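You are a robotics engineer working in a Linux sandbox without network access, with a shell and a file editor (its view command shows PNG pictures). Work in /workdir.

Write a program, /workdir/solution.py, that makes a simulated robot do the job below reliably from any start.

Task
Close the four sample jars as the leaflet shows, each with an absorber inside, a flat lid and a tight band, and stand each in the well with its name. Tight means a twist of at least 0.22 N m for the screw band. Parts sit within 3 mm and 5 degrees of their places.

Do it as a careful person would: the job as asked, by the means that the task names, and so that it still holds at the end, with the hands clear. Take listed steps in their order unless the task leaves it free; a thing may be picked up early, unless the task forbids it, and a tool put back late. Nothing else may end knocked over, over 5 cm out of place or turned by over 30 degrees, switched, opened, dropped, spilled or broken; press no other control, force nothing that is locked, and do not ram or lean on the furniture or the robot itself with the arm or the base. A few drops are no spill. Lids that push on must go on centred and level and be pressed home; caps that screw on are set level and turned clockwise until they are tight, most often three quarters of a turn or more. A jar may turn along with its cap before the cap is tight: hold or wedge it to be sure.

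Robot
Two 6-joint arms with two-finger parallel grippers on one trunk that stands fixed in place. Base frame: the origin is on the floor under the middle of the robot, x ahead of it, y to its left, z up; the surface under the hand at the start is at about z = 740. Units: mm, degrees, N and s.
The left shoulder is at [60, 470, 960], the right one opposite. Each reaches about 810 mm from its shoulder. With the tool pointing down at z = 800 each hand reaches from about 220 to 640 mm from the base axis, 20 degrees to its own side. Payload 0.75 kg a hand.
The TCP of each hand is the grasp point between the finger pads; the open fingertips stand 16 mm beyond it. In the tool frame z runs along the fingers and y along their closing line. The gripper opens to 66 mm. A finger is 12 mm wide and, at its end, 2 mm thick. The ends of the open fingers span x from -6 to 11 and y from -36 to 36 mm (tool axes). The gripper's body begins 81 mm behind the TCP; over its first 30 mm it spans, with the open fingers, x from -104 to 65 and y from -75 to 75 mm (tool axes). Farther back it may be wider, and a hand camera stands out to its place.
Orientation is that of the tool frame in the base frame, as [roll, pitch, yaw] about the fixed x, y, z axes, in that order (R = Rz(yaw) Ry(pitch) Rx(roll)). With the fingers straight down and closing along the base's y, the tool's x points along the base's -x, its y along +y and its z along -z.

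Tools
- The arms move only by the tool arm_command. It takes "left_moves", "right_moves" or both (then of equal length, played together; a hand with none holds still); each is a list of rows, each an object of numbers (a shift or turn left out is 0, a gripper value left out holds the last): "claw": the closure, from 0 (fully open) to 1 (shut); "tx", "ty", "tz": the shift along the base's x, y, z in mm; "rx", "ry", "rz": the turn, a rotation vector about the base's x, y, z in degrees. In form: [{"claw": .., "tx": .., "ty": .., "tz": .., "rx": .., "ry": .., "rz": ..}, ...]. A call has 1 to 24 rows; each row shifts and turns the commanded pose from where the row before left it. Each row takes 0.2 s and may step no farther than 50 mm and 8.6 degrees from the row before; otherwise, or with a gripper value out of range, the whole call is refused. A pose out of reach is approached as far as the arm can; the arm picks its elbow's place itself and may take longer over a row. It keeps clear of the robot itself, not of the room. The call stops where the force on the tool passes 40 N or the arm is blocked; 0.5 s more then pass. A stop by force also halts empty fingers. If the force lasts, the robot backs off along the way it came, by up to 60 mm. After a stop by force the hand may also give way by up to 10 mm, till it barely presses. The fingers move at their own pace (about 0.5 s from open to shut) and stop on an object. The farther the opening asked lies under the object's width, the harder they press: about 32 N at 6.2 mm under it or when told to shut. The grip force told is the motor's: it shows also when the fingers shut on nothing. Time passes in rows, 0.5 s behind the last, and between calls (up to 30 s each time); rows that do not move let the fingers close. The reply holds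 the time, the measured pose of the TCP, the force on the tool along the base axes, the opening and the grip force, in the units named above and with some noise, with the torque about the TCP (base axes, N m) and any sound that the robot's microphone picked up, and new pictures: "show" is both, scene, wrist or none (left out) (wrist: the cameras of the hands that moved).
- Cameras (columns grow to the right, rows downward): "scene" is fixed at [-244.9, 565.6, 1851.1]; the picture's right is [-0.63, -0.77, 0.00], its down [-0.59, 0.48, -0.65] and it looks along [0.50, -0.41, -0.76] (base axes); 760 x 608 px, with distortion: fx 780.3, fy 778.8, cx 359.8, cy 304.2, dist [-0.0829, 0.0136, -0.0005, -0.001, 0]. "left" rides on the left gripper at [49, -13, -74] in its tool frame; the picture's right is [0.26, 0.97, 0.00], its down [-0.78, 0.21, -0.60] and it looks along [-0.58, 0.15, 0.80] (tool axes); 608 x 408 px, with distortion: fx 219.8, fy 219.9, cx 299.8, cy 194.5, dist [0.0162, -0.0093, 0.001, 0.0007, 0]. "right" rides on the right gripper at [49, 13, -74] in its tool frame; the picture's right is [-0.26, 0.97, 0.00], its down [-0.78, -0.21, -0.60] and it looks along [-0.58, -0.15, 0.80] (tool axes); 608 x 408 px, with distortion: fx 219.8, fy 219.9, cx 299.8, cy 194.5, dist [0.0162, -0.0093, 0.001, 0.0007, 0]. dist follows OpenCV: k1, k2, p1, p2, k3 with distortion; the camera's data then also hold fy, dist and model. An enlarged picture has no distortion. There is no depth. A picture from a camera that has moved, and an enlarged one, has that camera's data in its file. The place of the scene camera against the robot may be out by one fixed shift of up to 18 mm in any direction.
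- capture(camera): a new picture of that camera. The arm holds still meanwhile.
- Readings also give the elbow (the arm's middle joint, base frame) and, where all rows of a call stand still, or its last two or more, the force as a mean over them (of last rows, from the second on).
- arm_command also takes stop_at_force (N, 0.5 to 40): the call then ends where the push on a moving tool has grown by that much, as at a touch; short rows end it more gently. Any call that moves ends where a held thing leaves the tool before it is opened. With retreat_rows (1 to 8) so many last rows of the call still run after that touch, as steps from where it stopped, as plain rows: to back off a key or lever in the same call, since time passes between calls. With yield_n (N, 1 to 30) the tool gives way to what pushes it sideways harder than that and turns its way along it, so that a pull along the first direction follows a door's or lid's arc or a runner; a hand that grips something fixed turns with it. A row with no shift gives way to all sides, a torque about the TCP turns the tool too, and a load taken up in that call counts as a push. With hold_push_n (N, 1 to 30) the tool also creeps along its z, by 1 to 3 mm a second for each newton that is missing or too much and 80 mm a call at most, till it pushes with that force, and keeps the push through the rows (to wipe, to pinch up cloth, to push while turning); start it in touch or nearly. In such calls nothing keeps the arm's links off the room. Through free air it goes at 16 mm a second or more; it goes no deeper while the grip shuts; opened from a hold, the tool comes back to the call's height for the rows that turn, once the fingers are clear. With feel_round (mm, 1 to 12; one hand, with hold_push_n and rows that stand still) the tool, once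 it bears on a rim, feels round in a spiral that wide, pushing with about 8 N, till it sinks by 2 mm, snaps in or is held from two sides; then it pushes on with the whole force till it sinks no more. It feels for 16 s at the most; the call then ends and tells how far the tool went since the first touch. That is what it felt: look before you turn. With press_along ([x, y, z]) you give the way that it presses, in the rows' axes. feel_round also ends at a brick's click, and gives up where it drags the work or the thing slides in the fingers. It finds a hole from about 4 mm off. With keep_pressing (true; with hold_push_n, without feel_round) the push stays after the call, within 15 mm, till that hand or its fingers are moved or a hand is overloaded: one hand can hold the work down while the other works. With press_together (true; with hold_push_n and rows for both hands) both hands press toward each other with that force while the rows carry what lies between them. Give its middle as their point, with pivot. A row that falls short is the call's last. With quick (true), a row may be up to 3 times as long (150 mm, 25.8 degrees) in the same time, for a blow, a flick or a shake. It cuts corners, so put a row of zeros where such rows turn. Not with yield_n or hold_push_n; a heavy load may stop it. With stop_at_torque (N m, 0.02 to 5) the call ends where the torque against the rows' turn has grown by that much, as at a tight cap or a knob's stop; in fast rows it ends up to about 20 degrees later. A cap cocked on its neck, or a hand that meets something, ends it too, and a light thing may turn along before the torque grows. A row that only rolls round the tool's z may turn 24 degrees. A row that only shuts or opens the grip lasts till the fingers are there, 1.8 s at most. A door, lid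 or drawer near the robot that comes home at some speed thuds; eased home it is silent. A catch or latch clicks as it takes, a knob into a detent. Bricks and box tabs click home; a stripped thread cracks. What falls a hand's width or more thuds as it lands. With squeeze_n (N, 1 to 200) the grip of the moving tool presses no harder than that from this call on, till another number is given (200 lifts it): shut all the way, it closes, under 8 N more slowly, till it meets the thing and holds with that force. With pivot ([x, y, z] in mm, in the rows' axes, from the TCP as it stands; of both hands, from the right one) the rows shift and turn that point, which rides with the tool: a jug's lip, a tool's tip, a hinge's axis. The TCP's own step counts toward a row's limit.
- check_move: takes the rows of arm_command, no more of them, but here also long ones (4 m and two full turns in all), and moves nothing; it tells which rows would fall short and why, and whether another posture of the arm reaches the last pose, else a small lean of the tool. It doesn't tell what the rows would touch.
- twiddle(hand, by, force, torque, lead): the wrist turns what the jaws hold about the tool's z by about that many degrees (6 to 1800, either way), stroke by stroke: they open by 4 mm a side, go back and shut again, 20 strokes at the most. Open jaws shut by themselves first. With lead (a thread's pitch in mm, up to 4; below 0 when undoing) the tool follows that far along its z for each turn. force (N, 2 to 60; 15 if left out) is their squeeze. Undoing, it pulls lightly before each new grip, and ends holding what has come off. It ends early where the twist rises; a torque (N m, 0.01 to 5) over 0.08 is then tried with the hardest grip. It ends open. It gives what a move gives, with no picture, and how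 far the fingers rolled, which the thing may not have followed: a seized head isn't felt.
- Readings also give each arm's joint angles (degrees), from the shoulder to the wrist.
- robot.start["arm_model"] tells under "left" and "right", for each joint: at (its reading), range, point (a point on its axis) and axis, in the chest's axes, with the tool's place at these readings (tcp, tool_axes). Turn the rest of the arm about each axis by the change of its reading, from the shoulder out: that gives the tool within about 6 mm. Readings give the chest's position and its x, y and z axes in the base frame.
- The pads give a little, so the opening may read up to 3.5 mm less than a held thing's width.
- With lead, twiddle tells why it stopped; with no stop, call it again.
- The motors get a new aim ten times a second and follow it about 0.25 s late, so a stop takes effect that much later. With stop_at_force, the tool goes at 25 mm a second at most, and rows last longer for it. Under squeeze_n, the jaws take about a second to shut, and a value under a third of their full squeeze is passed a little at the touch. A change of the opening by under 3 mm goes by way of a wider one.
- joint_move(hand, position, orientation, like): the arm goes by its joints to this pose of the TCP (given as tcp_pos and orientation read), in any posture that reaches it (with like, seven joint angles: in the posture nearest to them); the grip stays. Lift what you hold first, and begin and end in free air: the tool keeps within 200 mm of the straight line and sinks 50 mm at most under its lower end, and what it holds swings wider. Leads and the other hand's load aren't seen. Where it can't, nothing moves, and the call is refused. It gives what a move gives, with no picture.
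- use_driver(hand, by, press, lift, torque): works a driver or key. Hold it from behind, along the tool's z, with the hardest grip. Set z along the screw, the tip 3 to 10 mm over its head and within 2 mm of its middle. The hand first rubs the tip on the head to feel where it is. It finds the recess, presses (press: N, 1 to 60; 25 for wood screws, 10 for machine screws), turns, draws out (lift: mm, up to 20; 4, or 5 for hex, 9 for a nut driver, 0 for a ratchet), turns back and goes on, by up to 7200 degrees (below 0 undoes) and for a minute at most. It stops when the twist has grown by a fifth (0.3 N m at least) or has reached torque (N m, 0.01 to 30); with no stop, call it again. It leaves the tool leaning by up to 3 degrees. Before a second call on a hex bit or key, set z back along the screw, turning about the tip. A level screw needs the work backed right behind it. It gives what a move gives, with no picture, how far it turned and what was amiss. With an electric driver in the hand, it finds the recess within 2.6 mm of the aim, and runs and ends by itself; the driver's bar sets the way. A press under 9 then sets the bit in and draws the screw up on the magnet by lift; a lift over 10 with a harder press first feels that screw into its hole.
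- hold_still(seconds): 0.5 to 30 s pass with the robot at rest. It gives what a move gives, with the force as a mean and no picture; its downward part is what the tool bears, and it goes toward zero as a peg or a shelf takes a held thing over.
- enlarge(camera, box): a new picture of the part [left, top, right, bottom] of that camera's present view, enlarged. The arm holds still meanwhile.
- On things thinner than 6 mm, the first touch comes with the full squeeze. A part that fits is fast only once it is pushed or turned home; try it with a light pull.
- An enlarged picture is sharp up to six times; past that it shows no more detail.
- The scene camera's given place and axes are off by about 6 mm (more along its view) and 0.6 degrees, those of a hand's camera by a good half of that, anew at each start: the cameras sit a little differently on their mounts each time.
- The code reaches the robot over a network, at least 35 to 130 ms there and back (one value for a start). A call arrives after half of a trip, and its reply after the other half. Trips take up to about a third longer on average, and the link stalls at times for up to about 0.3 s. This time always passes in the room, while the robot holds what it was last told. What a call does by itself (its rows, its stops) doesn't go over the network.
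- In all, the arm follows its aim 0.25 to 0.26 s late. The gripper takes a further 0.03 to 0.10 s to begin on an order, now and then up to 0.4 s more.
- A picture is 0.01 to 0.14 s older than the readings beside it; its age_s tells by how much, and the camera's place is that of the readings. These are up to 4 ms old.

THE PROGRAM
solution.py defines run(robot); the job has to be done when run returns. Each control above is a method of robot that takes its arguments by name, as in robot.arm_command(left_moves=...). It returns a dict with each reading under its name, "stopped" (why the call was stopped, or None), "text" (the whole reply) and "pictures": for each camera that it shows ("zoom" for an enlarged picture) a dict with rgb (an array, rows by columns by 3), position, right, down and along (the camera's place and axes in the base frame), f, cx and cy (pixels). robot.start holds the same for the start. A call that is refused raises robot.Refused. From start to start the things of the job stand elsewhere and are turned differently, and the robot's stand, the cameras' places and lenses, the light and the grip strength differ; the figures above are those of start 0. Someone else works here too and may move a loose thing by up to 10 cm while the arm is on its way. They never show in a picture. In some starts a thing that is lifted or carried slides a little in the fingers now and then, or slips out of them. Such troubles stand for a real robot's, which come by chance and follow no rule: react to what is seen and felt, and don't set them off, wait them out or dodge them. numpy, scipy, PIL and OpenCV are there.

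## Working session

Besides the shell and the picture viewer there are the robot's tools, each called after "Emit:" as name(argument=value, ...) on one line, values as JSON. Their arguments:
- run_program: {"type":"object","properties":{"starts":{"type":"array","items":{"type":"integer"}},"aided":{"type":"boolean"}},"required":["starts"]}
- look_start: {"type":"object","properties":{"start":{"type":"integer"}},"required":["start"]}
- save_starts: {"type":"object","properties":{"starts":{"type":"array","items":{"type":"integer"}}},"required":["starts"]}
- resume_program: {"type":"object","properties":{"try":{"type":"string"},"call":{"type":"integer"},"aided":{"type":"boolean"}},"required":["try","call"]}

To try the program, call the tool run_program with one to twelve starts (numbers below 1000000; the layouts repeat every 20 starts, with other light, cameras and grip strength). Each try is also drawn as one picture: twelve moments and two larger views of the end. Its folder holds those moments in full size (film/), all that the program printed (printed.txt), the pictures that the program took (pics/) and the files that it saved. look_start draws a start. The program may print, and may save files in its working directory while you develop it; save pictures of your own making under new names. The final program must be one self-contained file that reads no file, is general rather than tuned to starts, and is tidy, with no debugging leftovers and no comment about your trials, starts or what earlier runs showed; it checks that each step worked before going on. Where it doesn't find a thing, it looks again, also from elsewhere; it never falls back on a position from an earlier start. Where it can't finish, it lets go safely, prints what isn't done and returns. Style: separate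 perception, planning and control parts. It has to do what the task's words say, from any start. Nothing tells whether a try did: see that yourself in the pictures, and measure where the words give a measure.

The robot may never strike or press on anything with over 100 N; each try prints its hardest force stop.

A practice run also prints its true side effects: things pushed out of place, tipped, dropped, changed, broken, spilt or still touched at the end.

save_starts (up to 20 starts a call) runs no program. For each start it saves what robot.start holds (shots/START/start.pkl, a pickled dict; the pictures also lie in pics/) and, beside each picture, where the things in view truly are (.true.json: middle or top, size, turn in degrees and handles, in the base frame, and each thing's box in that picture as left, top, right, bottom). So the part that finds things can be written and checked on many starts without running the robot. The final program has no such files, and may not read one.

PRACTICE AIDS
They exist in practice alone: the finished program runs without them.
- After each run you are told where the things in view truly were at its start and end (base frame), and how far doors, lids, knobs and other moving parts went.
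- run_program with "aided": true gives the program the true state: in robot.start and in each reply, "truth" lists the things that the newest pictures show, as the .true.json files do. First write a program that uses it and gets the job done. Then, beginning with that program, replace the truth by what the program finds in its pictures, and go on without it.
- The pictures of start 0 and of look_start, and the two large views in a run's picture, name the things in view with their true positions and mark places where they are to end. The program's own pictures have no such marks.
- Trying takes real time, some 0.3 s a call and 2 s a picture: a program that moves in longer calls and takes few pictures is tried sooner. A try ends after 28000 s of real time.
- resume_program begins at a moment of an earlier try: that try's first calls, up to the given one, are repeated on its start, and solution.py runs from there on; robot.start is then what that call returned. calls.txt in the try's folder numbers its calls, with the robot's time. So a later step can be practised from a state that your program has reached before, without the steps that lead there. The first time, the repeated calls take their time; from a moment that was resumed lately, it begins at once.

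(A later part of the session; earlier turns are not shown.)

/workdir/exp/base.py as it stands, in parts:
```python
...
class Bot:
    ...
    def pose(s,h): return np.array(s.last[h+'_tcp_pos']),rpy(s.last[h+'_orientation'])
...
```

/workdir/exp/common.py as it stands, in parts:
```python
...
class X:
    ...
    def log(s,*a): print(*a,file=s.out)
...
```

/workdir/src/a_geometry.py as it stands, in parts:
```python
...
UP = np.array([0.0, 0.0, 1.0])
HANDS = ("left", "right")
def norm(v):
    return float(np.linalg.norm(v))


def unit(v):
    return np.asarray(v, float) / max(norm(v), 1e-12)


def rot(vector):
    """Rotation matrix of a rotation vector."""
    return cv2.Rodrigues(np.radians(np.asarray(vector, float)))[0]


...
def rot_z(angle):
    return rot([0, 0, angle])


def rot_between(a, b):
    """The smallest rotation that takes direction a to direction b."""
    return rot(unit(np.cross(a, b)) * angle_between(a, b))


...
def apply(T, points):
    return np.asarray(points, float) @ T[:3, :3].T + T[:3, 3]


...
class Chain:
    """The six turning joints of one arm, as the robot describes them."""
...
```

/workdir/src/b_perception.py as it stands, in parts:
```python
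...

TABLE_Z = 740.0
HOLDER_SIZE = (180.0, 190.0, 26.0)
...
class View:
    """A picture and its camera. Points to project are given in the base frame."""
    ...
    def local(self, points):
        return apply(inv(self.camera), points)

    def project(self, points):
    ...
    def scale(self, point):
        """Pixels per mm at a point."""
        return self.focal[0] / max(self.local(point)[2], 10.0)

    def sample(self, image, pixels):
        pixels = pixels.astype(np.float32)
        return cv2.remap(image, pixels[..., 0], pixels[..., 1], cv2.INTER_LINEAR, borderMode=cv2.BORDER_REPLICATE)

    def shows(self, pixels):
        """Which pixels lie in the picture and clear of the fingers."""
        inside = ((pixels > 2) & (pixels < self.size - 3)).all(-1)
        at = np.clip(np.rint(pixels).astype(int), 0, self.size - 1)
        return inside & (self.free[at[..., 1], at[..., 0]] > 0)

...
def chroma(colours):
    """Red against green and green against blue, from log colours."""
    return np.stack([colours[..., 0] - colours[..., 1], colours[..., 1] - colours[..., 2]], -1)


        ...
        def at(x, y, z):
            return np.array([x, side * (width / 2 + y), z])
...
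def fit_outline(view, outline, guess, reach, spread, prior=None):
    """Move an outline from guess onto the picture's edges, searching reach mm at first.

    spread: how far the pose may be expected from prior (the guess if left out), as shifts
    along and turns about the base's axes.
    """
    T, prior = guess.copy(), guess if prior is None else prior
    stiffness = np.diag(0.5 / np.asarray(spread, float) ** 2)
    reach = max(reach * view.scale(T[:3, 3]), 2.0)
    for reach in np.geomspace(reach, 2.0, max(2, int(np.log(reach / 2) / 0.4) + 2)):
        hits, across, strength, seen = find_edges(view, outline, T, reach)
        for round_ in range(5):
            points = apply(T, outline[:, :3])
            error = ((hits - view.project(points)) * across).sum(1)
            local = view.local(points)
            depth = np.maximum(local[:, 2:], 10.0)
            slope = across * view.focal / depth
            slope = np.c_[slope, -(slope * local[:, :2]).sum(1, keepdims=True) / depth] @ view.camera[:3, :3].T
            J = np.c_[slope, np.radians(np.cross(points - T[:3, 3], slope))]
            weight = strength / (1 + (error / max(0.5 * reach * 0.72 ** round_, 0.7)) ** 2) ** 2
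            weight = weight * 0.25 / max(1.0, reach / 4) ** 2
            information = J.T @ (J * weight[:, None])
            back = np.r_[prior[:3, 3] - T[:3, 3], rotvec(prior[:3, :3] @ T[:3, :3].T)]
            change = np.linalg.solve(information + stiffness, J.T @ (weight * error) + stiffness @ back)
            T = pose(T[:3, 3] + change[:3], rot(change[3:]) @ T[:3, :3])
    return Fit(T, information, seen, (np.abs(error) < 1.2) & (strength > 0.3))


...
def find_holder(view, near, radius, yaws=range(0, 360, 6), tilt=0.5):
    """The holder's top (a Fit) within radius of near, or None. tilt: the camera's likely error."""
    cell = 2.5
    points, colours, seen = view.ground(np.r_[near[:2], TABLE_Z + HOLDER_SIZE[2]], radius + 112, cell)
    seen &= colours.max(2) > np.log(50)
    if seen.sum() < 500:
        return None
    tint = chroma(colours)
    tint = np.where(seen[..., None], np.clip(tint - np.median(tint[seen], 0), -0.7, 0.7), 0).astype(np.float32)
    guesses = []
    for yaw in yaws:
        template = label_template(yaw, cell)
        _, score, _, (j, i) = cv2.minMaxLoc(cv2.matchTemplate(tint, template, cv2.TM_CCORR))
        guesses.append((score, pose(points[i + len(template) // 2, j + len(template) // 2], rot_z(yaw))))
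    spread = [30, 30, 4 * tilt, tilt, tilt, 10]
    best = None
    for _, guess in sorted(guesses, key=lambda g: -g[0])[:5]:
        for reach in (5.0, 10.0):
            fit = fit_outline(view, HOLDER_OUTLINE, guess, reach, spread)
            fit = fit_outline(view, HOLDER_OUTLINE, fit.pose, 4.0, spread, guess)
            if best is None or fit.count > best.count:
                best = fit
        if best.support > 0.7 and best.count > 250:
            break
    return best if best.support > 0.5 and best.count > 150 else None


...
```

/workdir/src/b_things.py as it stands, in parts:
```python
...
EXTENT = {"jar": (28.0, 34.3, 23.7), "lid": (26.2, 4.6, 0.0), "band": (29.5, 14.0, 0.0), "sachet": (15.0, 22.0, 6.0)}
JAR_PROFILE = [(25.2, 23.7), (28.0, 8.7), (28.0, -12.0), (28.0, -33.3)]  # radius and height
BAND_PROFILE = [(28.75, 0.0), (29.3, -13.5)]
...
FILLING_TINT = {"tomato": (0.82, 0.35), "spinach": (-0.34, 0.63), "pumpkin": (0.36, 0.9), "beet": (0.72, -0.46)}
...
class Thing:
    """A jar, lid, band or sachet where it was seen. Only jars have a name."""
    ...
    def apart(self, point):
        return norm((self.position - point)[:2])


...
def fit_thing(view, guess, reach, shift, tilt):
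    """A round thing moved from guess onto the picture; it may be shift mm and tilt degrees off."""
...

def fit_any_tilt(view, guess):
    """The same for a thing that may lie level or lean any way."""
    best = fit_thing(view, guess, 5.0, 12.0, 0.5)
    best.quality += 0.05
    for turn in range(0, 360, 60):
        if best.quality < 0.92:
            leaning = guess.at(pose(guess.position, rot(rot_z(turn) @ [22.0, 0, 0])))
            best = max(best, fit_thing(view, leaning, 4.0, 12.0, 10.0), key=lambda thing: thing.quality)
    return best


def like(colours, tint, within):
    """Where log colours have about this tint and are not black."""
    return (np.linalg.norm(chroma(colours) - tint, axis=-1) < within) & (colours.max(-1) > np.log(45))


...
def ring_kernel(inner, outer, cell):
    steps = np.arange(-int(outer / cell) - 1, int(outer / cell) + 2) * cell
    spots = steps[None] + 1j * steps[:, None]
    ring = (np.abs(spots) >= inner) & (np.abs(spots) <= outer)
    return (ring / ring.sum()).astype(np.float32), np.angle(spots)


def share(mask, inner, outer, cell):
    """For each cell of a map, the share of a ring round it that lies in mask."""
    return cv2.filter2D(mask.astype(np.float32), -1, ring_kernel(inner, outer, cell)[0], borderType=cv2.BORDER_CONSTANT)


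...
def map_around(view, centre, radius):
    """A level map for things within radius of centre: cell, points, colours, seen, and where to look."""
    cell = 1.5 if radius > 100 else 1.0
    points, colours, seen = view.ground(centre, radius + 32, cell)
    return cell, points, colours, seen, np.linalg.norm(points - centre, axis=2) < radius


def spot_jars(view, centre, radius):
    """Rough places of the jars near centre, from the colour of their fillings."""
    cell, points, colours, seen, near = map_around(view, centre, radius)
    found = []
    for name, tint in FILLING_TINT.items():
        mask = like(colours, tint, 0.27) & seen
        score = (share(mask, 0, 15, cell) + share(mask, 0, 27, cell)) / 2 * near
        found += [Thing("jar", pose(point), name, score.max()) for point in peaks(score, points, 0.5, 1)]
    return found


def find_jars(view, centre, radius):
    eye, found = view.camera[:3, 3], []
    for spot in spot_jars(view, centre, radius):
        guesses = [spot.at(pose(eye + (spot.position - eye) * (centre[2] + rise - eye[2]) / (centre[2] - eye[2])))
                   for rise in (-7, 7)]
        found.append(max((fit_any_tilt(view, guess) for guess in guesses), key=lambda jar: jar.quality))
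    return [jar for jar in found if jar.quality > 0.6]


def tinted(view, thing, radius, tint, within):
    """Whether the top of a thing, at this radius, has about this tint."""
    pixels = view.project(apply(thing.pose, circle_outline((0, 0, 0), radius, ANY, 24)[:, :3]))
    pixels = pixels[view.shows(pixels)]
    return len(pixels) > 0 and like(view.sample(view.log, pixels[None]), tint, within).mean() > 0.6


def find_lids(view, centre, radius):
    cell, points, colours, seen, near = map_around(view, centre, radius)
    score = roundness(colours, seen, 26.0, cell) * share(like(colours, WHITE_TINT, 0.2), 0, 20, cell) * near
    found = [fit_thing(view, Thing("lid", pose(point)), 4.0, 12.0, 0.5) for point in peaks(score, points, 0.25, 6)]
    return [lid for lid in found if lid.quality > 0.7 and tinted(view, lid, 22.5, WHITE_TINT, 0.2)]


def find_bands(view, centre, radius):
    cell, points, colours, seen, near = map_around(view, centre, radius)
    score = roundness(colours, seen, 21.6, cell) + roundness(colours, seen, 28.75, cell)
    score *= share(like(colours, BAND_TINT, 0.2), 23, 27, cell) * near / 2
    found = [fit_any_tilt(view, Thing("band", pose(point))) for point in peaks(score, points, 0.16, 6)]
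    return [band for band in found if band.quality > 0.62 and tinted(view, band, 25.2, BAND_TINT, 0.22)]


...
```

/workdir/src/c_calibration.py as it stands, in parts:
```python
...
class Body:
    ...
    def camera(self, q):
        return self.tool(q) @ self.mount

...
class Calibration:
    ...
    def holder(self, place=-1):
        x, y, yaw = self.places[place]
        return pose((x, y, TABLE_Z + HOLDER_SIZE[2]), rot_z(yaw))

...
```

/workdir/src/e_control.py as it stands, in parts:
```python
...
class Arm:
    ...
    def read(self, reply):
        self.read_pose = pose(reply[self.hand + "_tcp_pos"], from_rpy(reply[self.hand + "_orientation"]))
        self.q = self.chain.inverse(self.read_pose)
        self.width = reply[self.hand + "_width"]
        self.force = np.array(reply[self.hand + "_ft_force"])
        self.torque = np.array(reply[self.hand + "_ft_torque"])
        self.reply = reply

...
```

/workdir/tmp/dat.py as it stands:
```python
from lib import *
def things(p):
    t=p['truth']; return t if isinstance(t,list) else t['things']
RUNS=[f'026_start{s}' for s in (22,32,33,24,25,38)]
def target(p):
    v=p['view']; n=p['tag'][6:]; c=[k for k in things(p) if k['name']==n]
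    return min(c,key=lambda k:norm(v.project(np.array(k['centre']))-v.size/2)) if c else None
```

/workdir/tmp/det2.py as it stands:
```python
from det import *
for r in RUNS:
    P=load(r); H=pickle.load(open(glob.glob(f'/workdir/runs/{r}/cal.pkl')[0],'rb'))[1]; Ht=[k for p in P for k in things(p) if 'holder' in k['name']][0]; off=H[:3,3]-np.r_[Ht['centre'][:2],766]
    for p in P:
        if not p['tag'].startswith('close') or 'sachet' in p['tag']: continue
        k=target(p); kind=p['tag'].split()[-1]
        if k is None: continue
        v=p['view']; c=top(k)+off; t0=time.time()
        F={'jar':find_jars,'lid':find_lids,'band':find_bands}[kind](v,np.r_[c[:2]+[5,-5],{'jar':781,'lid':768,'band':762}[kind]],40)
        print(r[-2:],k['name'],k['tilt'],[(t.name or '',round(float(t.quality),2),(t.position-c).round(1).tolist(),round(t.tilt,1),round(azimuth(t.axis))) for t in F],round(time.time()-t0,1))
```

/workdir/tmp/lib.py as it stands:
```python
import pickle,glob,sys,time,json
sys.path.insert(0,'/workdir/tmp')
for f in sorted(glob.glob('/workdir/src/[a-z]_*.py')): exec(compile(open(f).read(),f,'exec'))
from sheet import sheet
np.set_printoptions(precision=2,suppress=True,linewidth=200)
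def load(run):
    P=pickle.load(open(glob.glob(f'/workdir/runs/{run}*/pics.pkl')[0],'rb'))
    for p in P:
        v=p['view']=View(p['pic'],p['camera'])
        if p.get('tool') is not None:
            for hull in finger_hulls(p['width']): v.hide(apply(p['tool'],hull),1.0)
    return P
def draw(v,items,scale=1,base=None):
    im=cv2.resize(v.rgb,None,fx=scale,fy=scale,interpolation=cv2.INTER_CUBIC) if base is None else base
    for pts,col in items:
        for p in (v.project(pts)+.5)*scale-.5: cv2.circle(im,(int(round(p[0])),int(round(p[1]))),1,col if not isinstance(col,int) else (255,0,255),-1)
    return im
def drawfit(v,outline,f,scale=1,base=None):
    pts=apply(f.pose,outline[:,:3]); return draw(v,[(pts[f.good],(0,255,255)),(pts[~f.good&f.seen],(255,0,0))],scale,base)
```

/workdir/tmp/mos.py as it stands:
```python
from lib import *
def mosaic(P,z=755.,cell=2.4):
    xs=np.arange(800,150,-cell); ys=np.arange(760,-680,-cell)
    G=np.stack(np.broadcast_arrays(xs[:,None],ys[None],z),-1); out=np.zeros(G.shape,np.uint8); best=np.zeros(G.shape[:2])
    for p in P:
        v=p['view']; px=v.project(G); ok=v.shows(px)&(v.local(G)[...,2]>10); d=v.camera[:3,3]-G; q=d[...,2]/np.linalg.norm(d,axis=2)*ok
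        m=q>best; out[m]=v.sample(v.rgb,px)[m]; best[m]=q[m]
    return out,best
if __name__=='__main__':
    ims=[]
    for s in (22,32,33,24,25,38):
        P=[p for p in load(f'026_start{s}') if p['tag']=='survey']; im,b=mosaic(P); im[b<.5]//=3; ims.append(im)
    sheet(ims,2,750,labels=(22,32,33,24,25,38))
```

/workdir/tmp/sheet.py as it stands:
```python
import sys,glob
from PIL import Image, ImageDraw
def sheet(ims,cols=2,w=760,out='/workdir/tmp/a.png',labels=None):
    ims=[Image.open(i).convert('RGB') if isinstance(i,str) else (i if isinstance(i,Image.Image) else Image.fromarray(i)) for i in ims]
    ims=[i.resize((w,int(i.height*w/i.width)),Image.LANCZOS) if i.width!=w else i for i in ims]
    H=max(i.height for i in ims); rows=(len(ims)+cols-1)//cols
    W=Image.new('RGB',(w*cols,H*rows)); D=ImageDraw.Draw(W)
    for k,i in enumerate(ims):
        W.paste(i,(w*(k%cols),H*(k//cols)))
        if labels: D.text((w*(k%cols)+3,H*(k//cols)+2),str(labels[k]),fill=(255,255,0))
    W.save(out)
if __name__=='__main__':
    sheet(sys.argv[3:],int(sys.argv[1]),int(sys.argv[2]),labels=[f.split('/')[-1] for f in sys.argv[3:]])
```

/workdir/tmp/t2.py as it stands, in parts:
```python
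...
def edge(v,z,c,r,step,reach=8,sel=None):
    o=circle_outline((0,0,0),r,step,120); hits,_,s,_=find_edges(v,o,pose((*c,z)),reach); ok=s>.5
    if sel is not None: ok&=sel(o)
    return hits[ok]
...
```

```bash
cd /workdir; python - <<'E'
import re
p='src/b_perception.py'; s=open(p).read()
s=s.replace("""    reach = max(reach * view.scale(T[:3, 3]), 2.0)
    for reach in np.geomspace(reach, 2.0, max(2, int(np.log(reach / 2) / 0.4) + 2)):""",
"""    fine = max(1.2, 0.4 * view.scale(T[:3, 3]))  # pixels within which an edge bears the outline out
    first, last = max(reach * view.scale(T[:3, 3]), 1.7 * fine), 1.7 * fine
    for reach in np.geomspace(first, last, int(np.log(first / last) / 0.4) + 2):""")
s=s.replace("max(0.5 * reach * 0.72 ** round_, 0.7)","max(0.5 * reach * 0.72 ** round_, 0.6 * fine)")
s=s.replace("(np.abs(error) < 1.2)","(np.abs(error) < fine)")
open(p,'w').write(s)
p='src/b_things.py'; s=open(p).read()
a=s.index("def fit_any_tilt"); b=s.index("def like(")
s=s[:a]+'''def guess_at(view, spot, z, axis):
    """A thing at height z, with this axis, that would be spotted where spot is."""
    eye = view.camera[:3, 3]
    point = eye + (spot.position - eye) * (z - eye[2]) / (spot.position[2] - eye[2])
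    if spot.kind == "jar":  # the neck hides the near side of the filling
        sight = unit(eye - point)
        point = point + 9.0 * (sight / max(sight @ axis, 0.6) - axis)
    return spot.at(pose(point, rot_between(UP, axis)))


def fit_lying(view, spot, heights):
    """Fit a spotted thing: level at one of these heights, or else leaning on a board's edge."""
    best = best_of(fit_thing(view, guess_at(view, spot, z, UP), 3.0, (8, 8, 2), 0.3) for z in heights)
    if best.quality > 0.85 or spot.kind not in LEANING:
        return best
    z, tilt = LEANING[spot.kind]
    guesses = [guess_at(view, spot, z, rot(rot_z(turn) @ [tilt, 0, 0])[:, 2]) for turn in range(0, 360, 30)]
    leaning = best_of(fit_thing(view, guess, 3.5, (8, 8, 4), 5.0) for guess in guesses)
    return leaning if leaning.tilt > 12 and leaning.quality > best.quality + 0.03 else best


def best_of(things):
    return max(things, key=lambda thing: thing.quality, default=None)


'''+s[b:]
a=s.index("def spot_jars"); b=s.index("def tinted(")
s=s[:a]+'''def spot_jars(view, centre, radius):
    """Rough places of the jars near centre, from the colour of their fillings."""
    cell, points, colours, seen, near = map_around(view, centre, radius)
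    found = []
    for name, tint in FILLING_TINT.items():
        mask = (like(colours, tint, 0.27) & seen).astype(np.uint8)
        mask = cv2.morphologyEx(mask, cv2.MORPH_OPEN, (ring_kernel(0, 9, cell)[0] > 0).astype(np.uint8))
        score = share(mask, 0, 25, cell) * near * mask
        if score.max() > 0.3:
            patches = cv2.connectedComponents(mask)[1]
            found.append(Thing("jar", pose(points[patches == patches.flat[score.argmax()]].mean(0)), name, score.max()))
    return found


def find_jars(view, centre, radius, heights=STANDING["jar"]):
    found = [fit_lying(view, spot, heights) for spot in spot_jars(view, centre, radius)]
    return [jar for jar in found if jar.quality > 0.65]


'''+s[b:]
s=s.replace('''def find_lids(view, centre, radius):''','''def find_lids(view, centre, radius, heights=STANDING["lid"]):''')
s=s.replace('''fit_thing(view, Thing("lid", pose(point)), 4.0, 12.0, 0.5) for''','''fit_lying(view, Thing("lid", pose(point)), heights) for''')
s=s.replace('''def find_bands(view, centre, radius):''','''def find_bands(view, centre, radius, heights=STANDING["band"]):''')
s=s.replace('''fit_any_tilt(view, Thing("band", pose(point)))''','''fit_lying(view, Thing("band", pose(point)), heights)''')
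s=s.replace('''JAR_PROFILE =''','''# The heights at which things stand on the table or a board; their height and tilt on a board's edge.
STANDING = {"jar": (774.3, 789.3), "band": (753.7, 768.7), "lid": (768.3, 759.6, 744.6)}
LEANING = {"jar": (782.0, 25.0), "band": (763.0, 21.0)}
JAR_PROFILE =''')
open(p,'w').write(s)
E
cd tmp; time python det2.py 2>&1 | awk '{$1=$1};1' | cut -c1-110
```

```text
22 tomato jar 21 [('tomato', 0.87, [-0.3, -1.2, 1.3], 22.0, -91)] 0.3
22 beet jar 0 [('beet', 0.94, [-2.0, -0.6, -2.2], 0.5, 129)] 0.1
22 spinach jar 0 [('spinach', 0.99, [-2.8, 1.3, 1.0], 0.4, 164)] 0.1
22 pumpkin jar 0 [('pumpkin', 0.98, [-3.9, 1.7, 1.0], 0.2, -46)] 0.1
22 screw band 0 [('', 0.74, [5.0, 0.5, 0.4], 0.0, 49)] 0.4
22 screw band 0 [('', 0.7, [2.8, 1.0, 0.7], 0.0, 17)] 0.4
22 flat lid 0 [('', 0.97, [2.4, 0.7, -0.5], 0.0, 144)] 0.1
22 screw band 0 [('', 0.83, [1.8, -1.3, -0.7], 0.1, -149)] 0.4
32 pumpkin jar 0 [('pumpkin', 0.94, [1.1, 1.2, -2.2], 0.4, -94)] 0.1
32 tomato jar 21 [('tomato', 0.93, [0.9, -1.2, -0.5], 20.0, -78)] 0.3
32 beet jar 0 [('beet', 0.97, [-0.2, 0.8, -0.5], 0.4, 84)] 0.1
32 spinach jar 0 [('spinach', 1.0, [-0.5, 0.3, -1.0], 0.2, 70)] 0.1
32 screw band 0 [('', 0.8, [4.6, -0.9, 0.7], 0.0, -108)] 0.4
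32 screw band 0 [('', 0.8, [3.8, -1.6, -0.5], 0.0, -116)] 0.4
32 flat lid 0 [('', 1.0, [3.1, 0.4, 1.1], 0.0, 24)] 0.1
32 screw band 0 [('', 0.82, [2.9, -0.3, 0.1], 0.0, -134)] 0.4
32 flat lid 0 [('', 0.88, [2.8, 0.5, 1.2], 0.0, -50)] 0.1
33 beet jar 22 [('beet', 0.99, [-3.3, -3.7, 0.3], 21.7, -121)] 0.4
33 tomato jar 0 [('tomato', 0.99, [-2.3, 2.1, -1.5], 0.1, -3)] 0.1
33 pumpkin jar 0 [('pumpkin', 1.0, [-3.4, -1.2, -0.1], 0.2, 141)] 0.1
33 spinach jar 0 [('spinach', 0.99, [-4.6, -0.8, 0.0], 0.2, 147)] 0.1
33 screw band 22 [('', 0.93, [2.9, -2.4, -0.5], 23.4, -176)] 0.4
33 flat lid 0 [('', 1.0, [3.7, 0.8, -2.2], 0.0, -26)] 0.1
33 flat lid 0 [('', 1.0, [2.4, 0.7, -1.8], 0.0, -24)] 0.1
33 screw band 0 [('', 0.89, [1.9, -3.4, -2.5], 0.0, -150)] 0.1
33 screw band 0 [('', 0.97, [1.4, -2.9, -1.2], 0.0, 175)] 0.1
24 pumpkin jar 20 [('pumpkin', 0.94, [-2.8, -3.3, -0.2], 20.3, -105)] 0.3
24 beet jar 31 [('beet', 0.91, [-3.7, -5.0, -1.9], 31.7, -105)] 0.3
24 tomato jar 0 [('tomato', 1.0, [-4.1, -0.5, 0.5], 0.2, -171)] 0.1
24 spinach jar 20 [('spinach', 0.99, [-6.5, 1.2, 0.6], 19.3, 78)] 0.3
24 screw band 0 [('', 0.9, [1.6, -0.0, -1.1], 0.1, 130)] 0.1
24 screw band 0 [('', 0.91, [0.9, -1.8, -1.9], 0.0, -147)] 0.1
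24 flat lid 0 [('', 1.0, [0.7, -0.9, -1.6], 0.0, -59)] 0.1
24 flat lid 0 [('', 1.0, [0.0, -0.5, -2.2], 0.1, -46)] 0.1
24 screw band 0 [('', 0.94, [-0.3, -1.1, -0.6], 0.0, 141)] 0.1
25 tomato jar 0 [('tomato', 0.95, [-0.4, -1.5, -2.3], 0.3, 85)] 0.1
25 spinach jar 0 [('spinach', 0.9, [-1.9, -1.0, -2.0], 0.2, 80)] 0.1
25 pumpkin jar 0 [('pumpkin', 1.0, [-5.2, 0.8, -1.8], 0.2, 31)] 0.1
25 beet jar 0 [('beet', 1.0, [-5.1, -2.0, -0.3], 0.2, 159)] 0.1
25 screw band 0 [('', 0.89, [2.2, -1.5, 0.1], 0.1, -129)] 0.1
25 flat lid 0 [('', 1.0, [1.2, -1.4, -0.6], 0.0, -44)] 0.1
25 screw band 0 [('', 0.97, [0.8, -1.5, -0.5], 0.1, 76)] 0.1
25 flat lid 0 [('', 1.0, [0.9, -1.0, -0.7], 0.0, -53)] 0.1
25 screw band 0 [('', 0.98, [-0.3, -1.1, -0.8], 0.1, -146)] 0.1
38 pumpkin jar 0 [('pumpkin', 0.99, [-1.0, 0.8, -2.6], 0.1, 153)] 0.1
38 spinach jar 22 [('spinach', 0.91, [1.0, -0.9, -0.9], 22.3, -84)] 0.3
38 beet jar 0 [('beet', 1.0, [1.1, 1.3, -0.2], 0.1, 139)] 0.1
38 tomato jar 0 [('tomato', 1.0, [1.5, 0.5, -1.8], 0.2, 141)] 0.1
38 screw band 0 [('', 0.89, [-1.5, 1.6, -1.1], 0.0, -124)] 0.1
38 flat lid 0 [('', 0.86, [-1.2, 0.6, -0.7], 0.0, 14)] 0.1
38 screw band 0 [('', 0.86, [-1.0, 1.0, -1.4], 0.0, -109)] 0.1
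38 flat lid 0 [('', 0.93, [-1.1, 0.4, -2.6], 0.0, -176)] 0.1
38 screw band 0 [('', 0.81, [-0.4, 0.4, -1.4], 0.1, -112)] 0.4
real	0m9.036s
user	0m8.892s
sys	0m0.333s
```

```bash
cd /workdir/tmp; python mos.py
```

```text
(no output)
```

View /workdir/tmp/a.png

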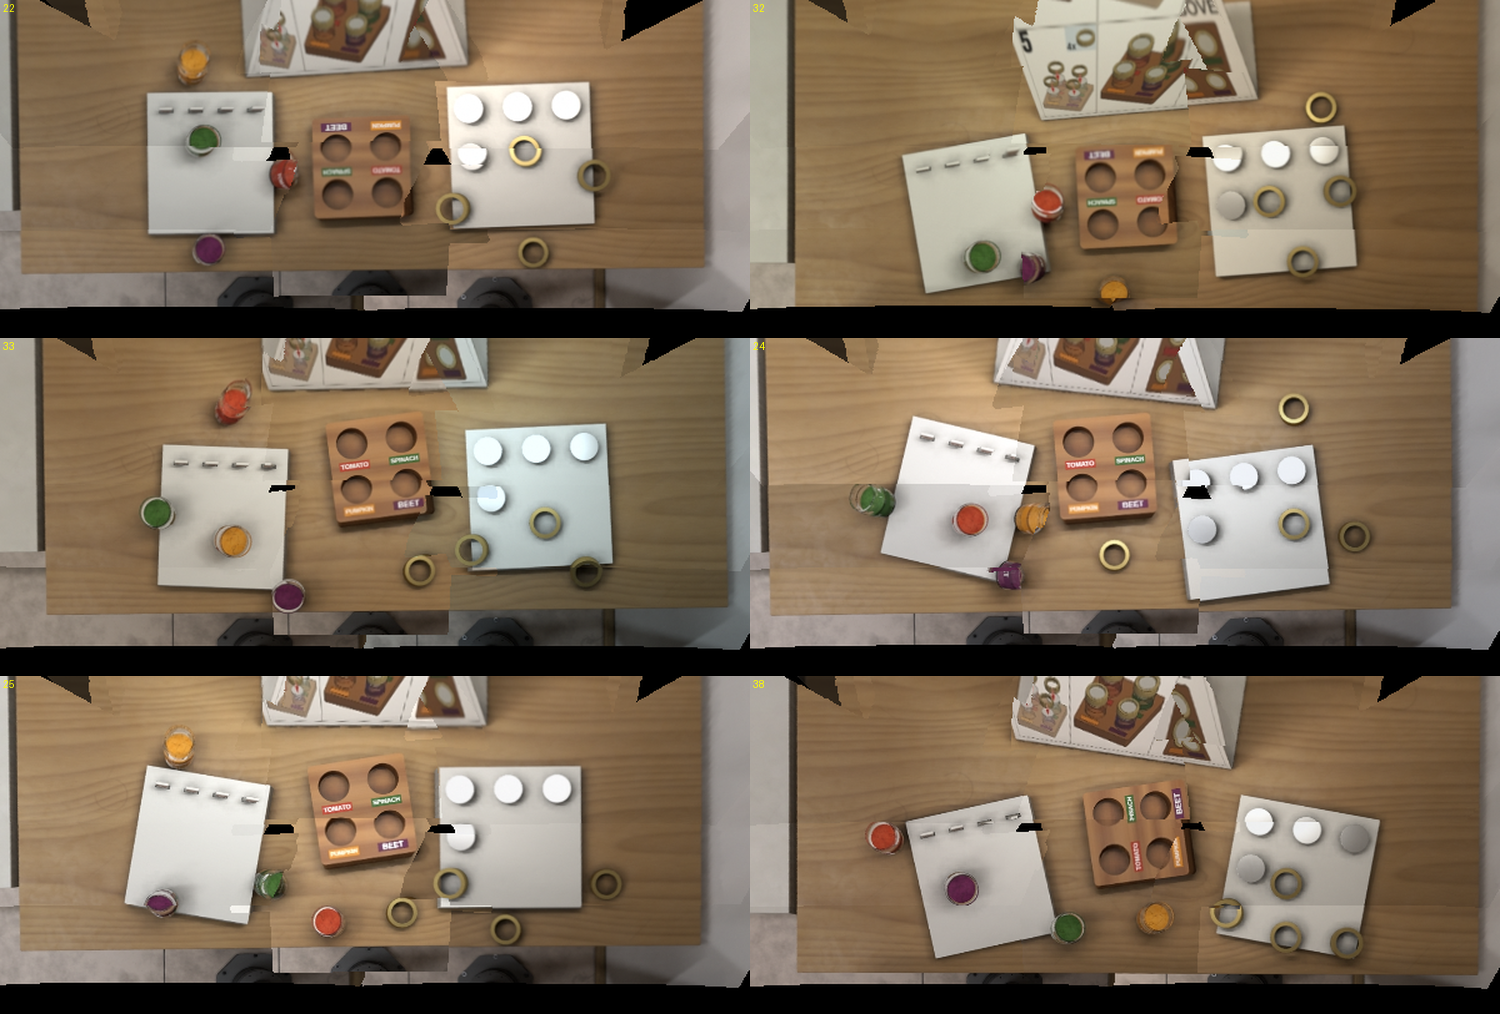

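```bash
cd /workdir/tmp; python - <<'E'
from lib import *
st=pickle.load(open('/workdir/shots/0/start.pkl','rb')); v=View(st['pictures']['scene'])
px=np.array([(187,316),(325,193),(261,62),(97,176)],float)
def corners(x):
    T=pose((x[0],x[1],740),rot_z(x[2])); w,h,a=x[3:]; up=np.array([np.sin(np.radians(a)),0,np.cos(np.radians(a))])*h
    return apply(T,[[0,w/2,0],[0,-w/2,0],up+[0,-w/2,0],up+[0,w/2,0]])
r=least_squares(lambda x:(v.project(corners(x))-px).ravel(),[700,80,0,400,280,20]); print(r.x,r.fun,corners(r.x))
for h in HANDS:
    c=Chain(st,h); print(h,c.limits.tolist(),c.upper,c.fore,c.wrist_in_tool)
print(st.keys())
E
cat ../runs/026_start25/printed.txt | head -20; head -12 ../runs/026_start25/o.txt; tail -3 ../runs/026_start25/calls.txt
```

```text
[721.45  30.56  14.91 420.91 303.35  29.17] [-0.18  0.12  0.14 -0.08 -0.16  0.04  0.18 -0.08] [[ 667.3   233.93  740.  ]
 [ 775.59 -172.81  740.  ]
 [ 918.47 -134.77 1004.88]
 [ 810.17  271.97 1004.88]]
left [[-175.0, 175.0], [-104.0, 70.0], [2.0, 178.0], [-175.0, 175.0], [-105.0, 126.0], [-175.0, 175.0]] 305.85087869744626 300.0152496124155 [  -0.04   -0.04 -199.72]
right [[-175.0, 175.0], [-104.0, 70.0], [2.0, 178.0], [-175.0, 175.0], [-105.0, 126.0], [-175.0, 175.0]] 305.8987087256172 299.9904331807932 [  -0.04    0.02 -199.71]
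dict_keys(['stopped', 'text', 't', 'left_tcp_pos', 'left_orientation', 'left_ft_force', 'left_ft_torque', 'left_width', 'left_gripper_force', 'left_joint angles', 'left_elbow', 'right_tcp_pos', 'right_orientation', 'right_ft_force', 'right_ft_torque', 'right_width', 'right_gripper_force', 'right_joint angles', 'right_elbow', 'chest position', 'chest axes', 'pictures', 'arm_model'])
overview (array([532.14,  53.24, 762.04]), np.float64(0.9635974304068522))
left tips [ 0.08  1.76 18.32]
right tips [ 3.    1.15 13.45]
left [42. 14. 99. -1. 37.  1.] [536.11  57.14 765.98] 489 0.93 [0.] [531.63  54.83 -83.98] 0.3 
left [24. 22. 92. 40. 50. 36.] [535.3   51.69 771.72] 483 0.95 [0.2 0.3] [536.66  60.92 -82.04] 0.2 
left [  20.   24.   92.   43.   51. -113.] [538.18  59.55 766.2 ] 479 0.89 [0.2 0.2 0.3] [536.38  61.29 -81.97] 0.1 
left [ 40.  44.  38.   1.  87. -75.] [537.42  60.97 765.6 ] 472 0.93 [0.3 0.2 0.3 0.2] [536.12  61.52 -81.89] 0.1 
left [ 59.  51.  34. -26.  93.  10.] [536.44  61.47 765.78] 464 0.92 [0.2 0.3 0.4 0.3 0.3] [536.16  61.44 -81.91] 0.2 
left [ 63.  25.  89. -42.  51. 104.] [536.15  60.85 765.35] 456 0.86 [0.3 0.3 0.5 0.3 0.3 0.5] [535.92  61.62 -82.01] 0.2 
right [49. 42. 63. -0. 45.  1.] [536.69  53.96 757.13] 384 0.83 [0.3 0.3 0.5 0.3 0.3 0.5 0.3] [541.62  68.38 -81.27] 0.5 
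right [35. 37. 65. 30. 60. 53.] [542.04  68.07 767.09] 461 0.88 [0.3 0.3 0.5 0.3 0.3 0.5 0.4 0.3] [541.3   68.   -81.29] 0.3 
right [ 31.  38.  67.  32.  59. -93.] [543.29  66.96 766.87] 415 0.77 [0.3 0.3 0.5 0.3 0.3 0.5 0.5 0.4 0.7] [541.09  67.72 -81.24] 0.5 
92 175.8 s arm_command
93 175.8 s enlarge
94 179.8 s arm_command
```

```bash
cd /workdir; cat > src/b_ztable.py <<'E'


class Table:
    """The table from above, pieced together from pictures: its wood, its boards and the leaflet."""

    CELL, CORNER = 2.0, np.array([100.0, -700.0])

    def __init__(self):
        self.xy = self.CORNER + self.CELL * np.moveaxis(np.indices((420, 740)), 0, -1)
        self.colours = np.zeros(self.xy.shape[:2] + (3,), np.float32)
        self.steepness = np.zeros(self.xy.shape[:2])
        self.wood = self.boards = np.zeros(self.xy.shape[:2], bool)
        self.heights = np.where(self.xy[..., 0] < 205, PLATFORM_Z, TABLE_Z).astype(np.float32)

    def cells(self, points):
        index = np.rint((np.asarray(points)[..., :2] - self.CORNER) / self.CELL).astype(int)
        return tuple(np.moveaxis(np.clip(index, 0, np.array(self.heights.shape) - 1), -1, 0))

    def hull(self, points):
        """The cells under the convex hull of some points."""
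        mask = np.zeros(self.heights.shape, np.uint8)
        return cv2.fillConvexPoly(mask, cv2.convexHull(np.stack(self.cells(points)[::-1], -1).astype(np.int32)), 1) > 0

    def disc(self, radius):
        return (ring_kernel(0, radius, self.CELL)[0] > 0).astype(np.uint8)

    def add(self, view):
        points = np.dstack([self.xy, np.full(self.heights.shape, BOARD_Z)])
        pixels, sight = view.project(points), view.camera[:3, 3] - points
        steepness = sight[..., 2] / np.linalg.norm(sight, axis=2) * view.shows(pixels) * (view.local(points)[..., 2] > 10)
        better = steepness > 0.9 * self.steepness
        self.colours[better], self.steepness[better] = view.sample(view.log, pixels)[better], steepness[better]

    def read(self, holder):
        """Tell wood, boards and leaflet apart. The leaflet leans back behind the holder's first place."""
        seen, tint, light = self.steepness > 0.5, chroma(self.colours), self.colours.mean(2)
        warmth, middle = tint.sum(2), seen & (np.abs(self.xy - (480, 50)) < (200, 640)).all(2)
        wood_warmth = np.percentile(warmth[middle], 65)
        self.wood = seen & (np.abs(warmth - wood_warmth) < 0.25) & like(self.colours, WOOD_TINT, 0.3)
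        white = seen & (warmth < wood_warmth - 0.28) & like(self.colours, WHITE_TINT, 0.3)
        white &= light > np.median(light[middle & self.wood]) - 0.3
        count, patches = cv2.connectedComponents(cv2.morphologyEx(white.astype(np.uint8), cv2.MORPH_OPEN, self.disc(9)))
        self.boards = np.zeros_like(white)
        for patch in (self.xy[patches == label] for label in range(1, count)):
            x, y = patch.mean(0) - holder[:2, 3]
            if len(patch) * self.CELL ** 2 > 20000 and -190 < x < 130 and abs(y) < 480:
                self.boards |= self.hull(patch)
        beside = cv2.dilate(self.boards.astype(np.uint8), self.disc(12)) > 0
        ahead, aside = np.moveaxis(self.xy - holder[:2, 3], -1, 0)
        paper = white & ~beside & (ahead > 105) & (np.abs(aside) < 330)
        paper = cv2.morphologyEx(paper.astype(np.uint8), cv2.MORPH_OPEN, self.disc(4))
        behind = np.maximum.accumulate(cv2.dilate(paper, self.disc(14)), 0).cumsum(0) * self.CELL
        self.heights = np.maximum.reduce([np.where(self.xy[..., 0] < 205, PLATFORM_Z, TABLE_Z), self.boards * BOARD_Z,
                                          np.minimum(TABLE_Z + 1.8 * behind, 1010)]).astype(np.float32)
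E
sed -i 's/^TABLE_Z = 740.0/TABLE_Z, BOARD_Z, HOLDER_Z, PLATFORM_Z = 740.0, 755.0, 766.0, 830.0/' src/b_perception.py
sed -i 's/TABLE_Z + HOLDER_SIZE\[2\]/HOLDER_Z/' src/*.py
cd tmp; cat > t1.py <<'E'
from dat import *
ims=[]
for r in RUNS:
    P=load(r); H=pickle.load(open(glob.glob(f'/workdir/runs/{r}/cal.pkl')[0],'rb'))[1]; t0=time.time(); t=Table()
    for p in P:
        if p['tag']=='survey': t.add(p['view'])
    t.read(H); print(time.time()-t0)
    im=np.clip(np.exp(t.colours)-10,0,255).astype(np.uint8); im[t.wood]=im[t.wood]//2+np.uint8([0,60,0]); im[t.boards]=im[t.boards]//2+np.uint8([0,0,120]); m=t.heights>756; im[m]=im[m]//2; im[m,0]+=np.uint8(np.clip((t.heights[m]-740)/2+30,0,127))
    ims.append(np.ascontiguousarray(im[::-1,::-1]))
sheet(ims,2,740)
E
python t1.py
```

```text
0.6274595260620117
0.487180233001709
0.4955263137817383
0.5048472881317139
0.5106887817382812
0.4053962230682373
```

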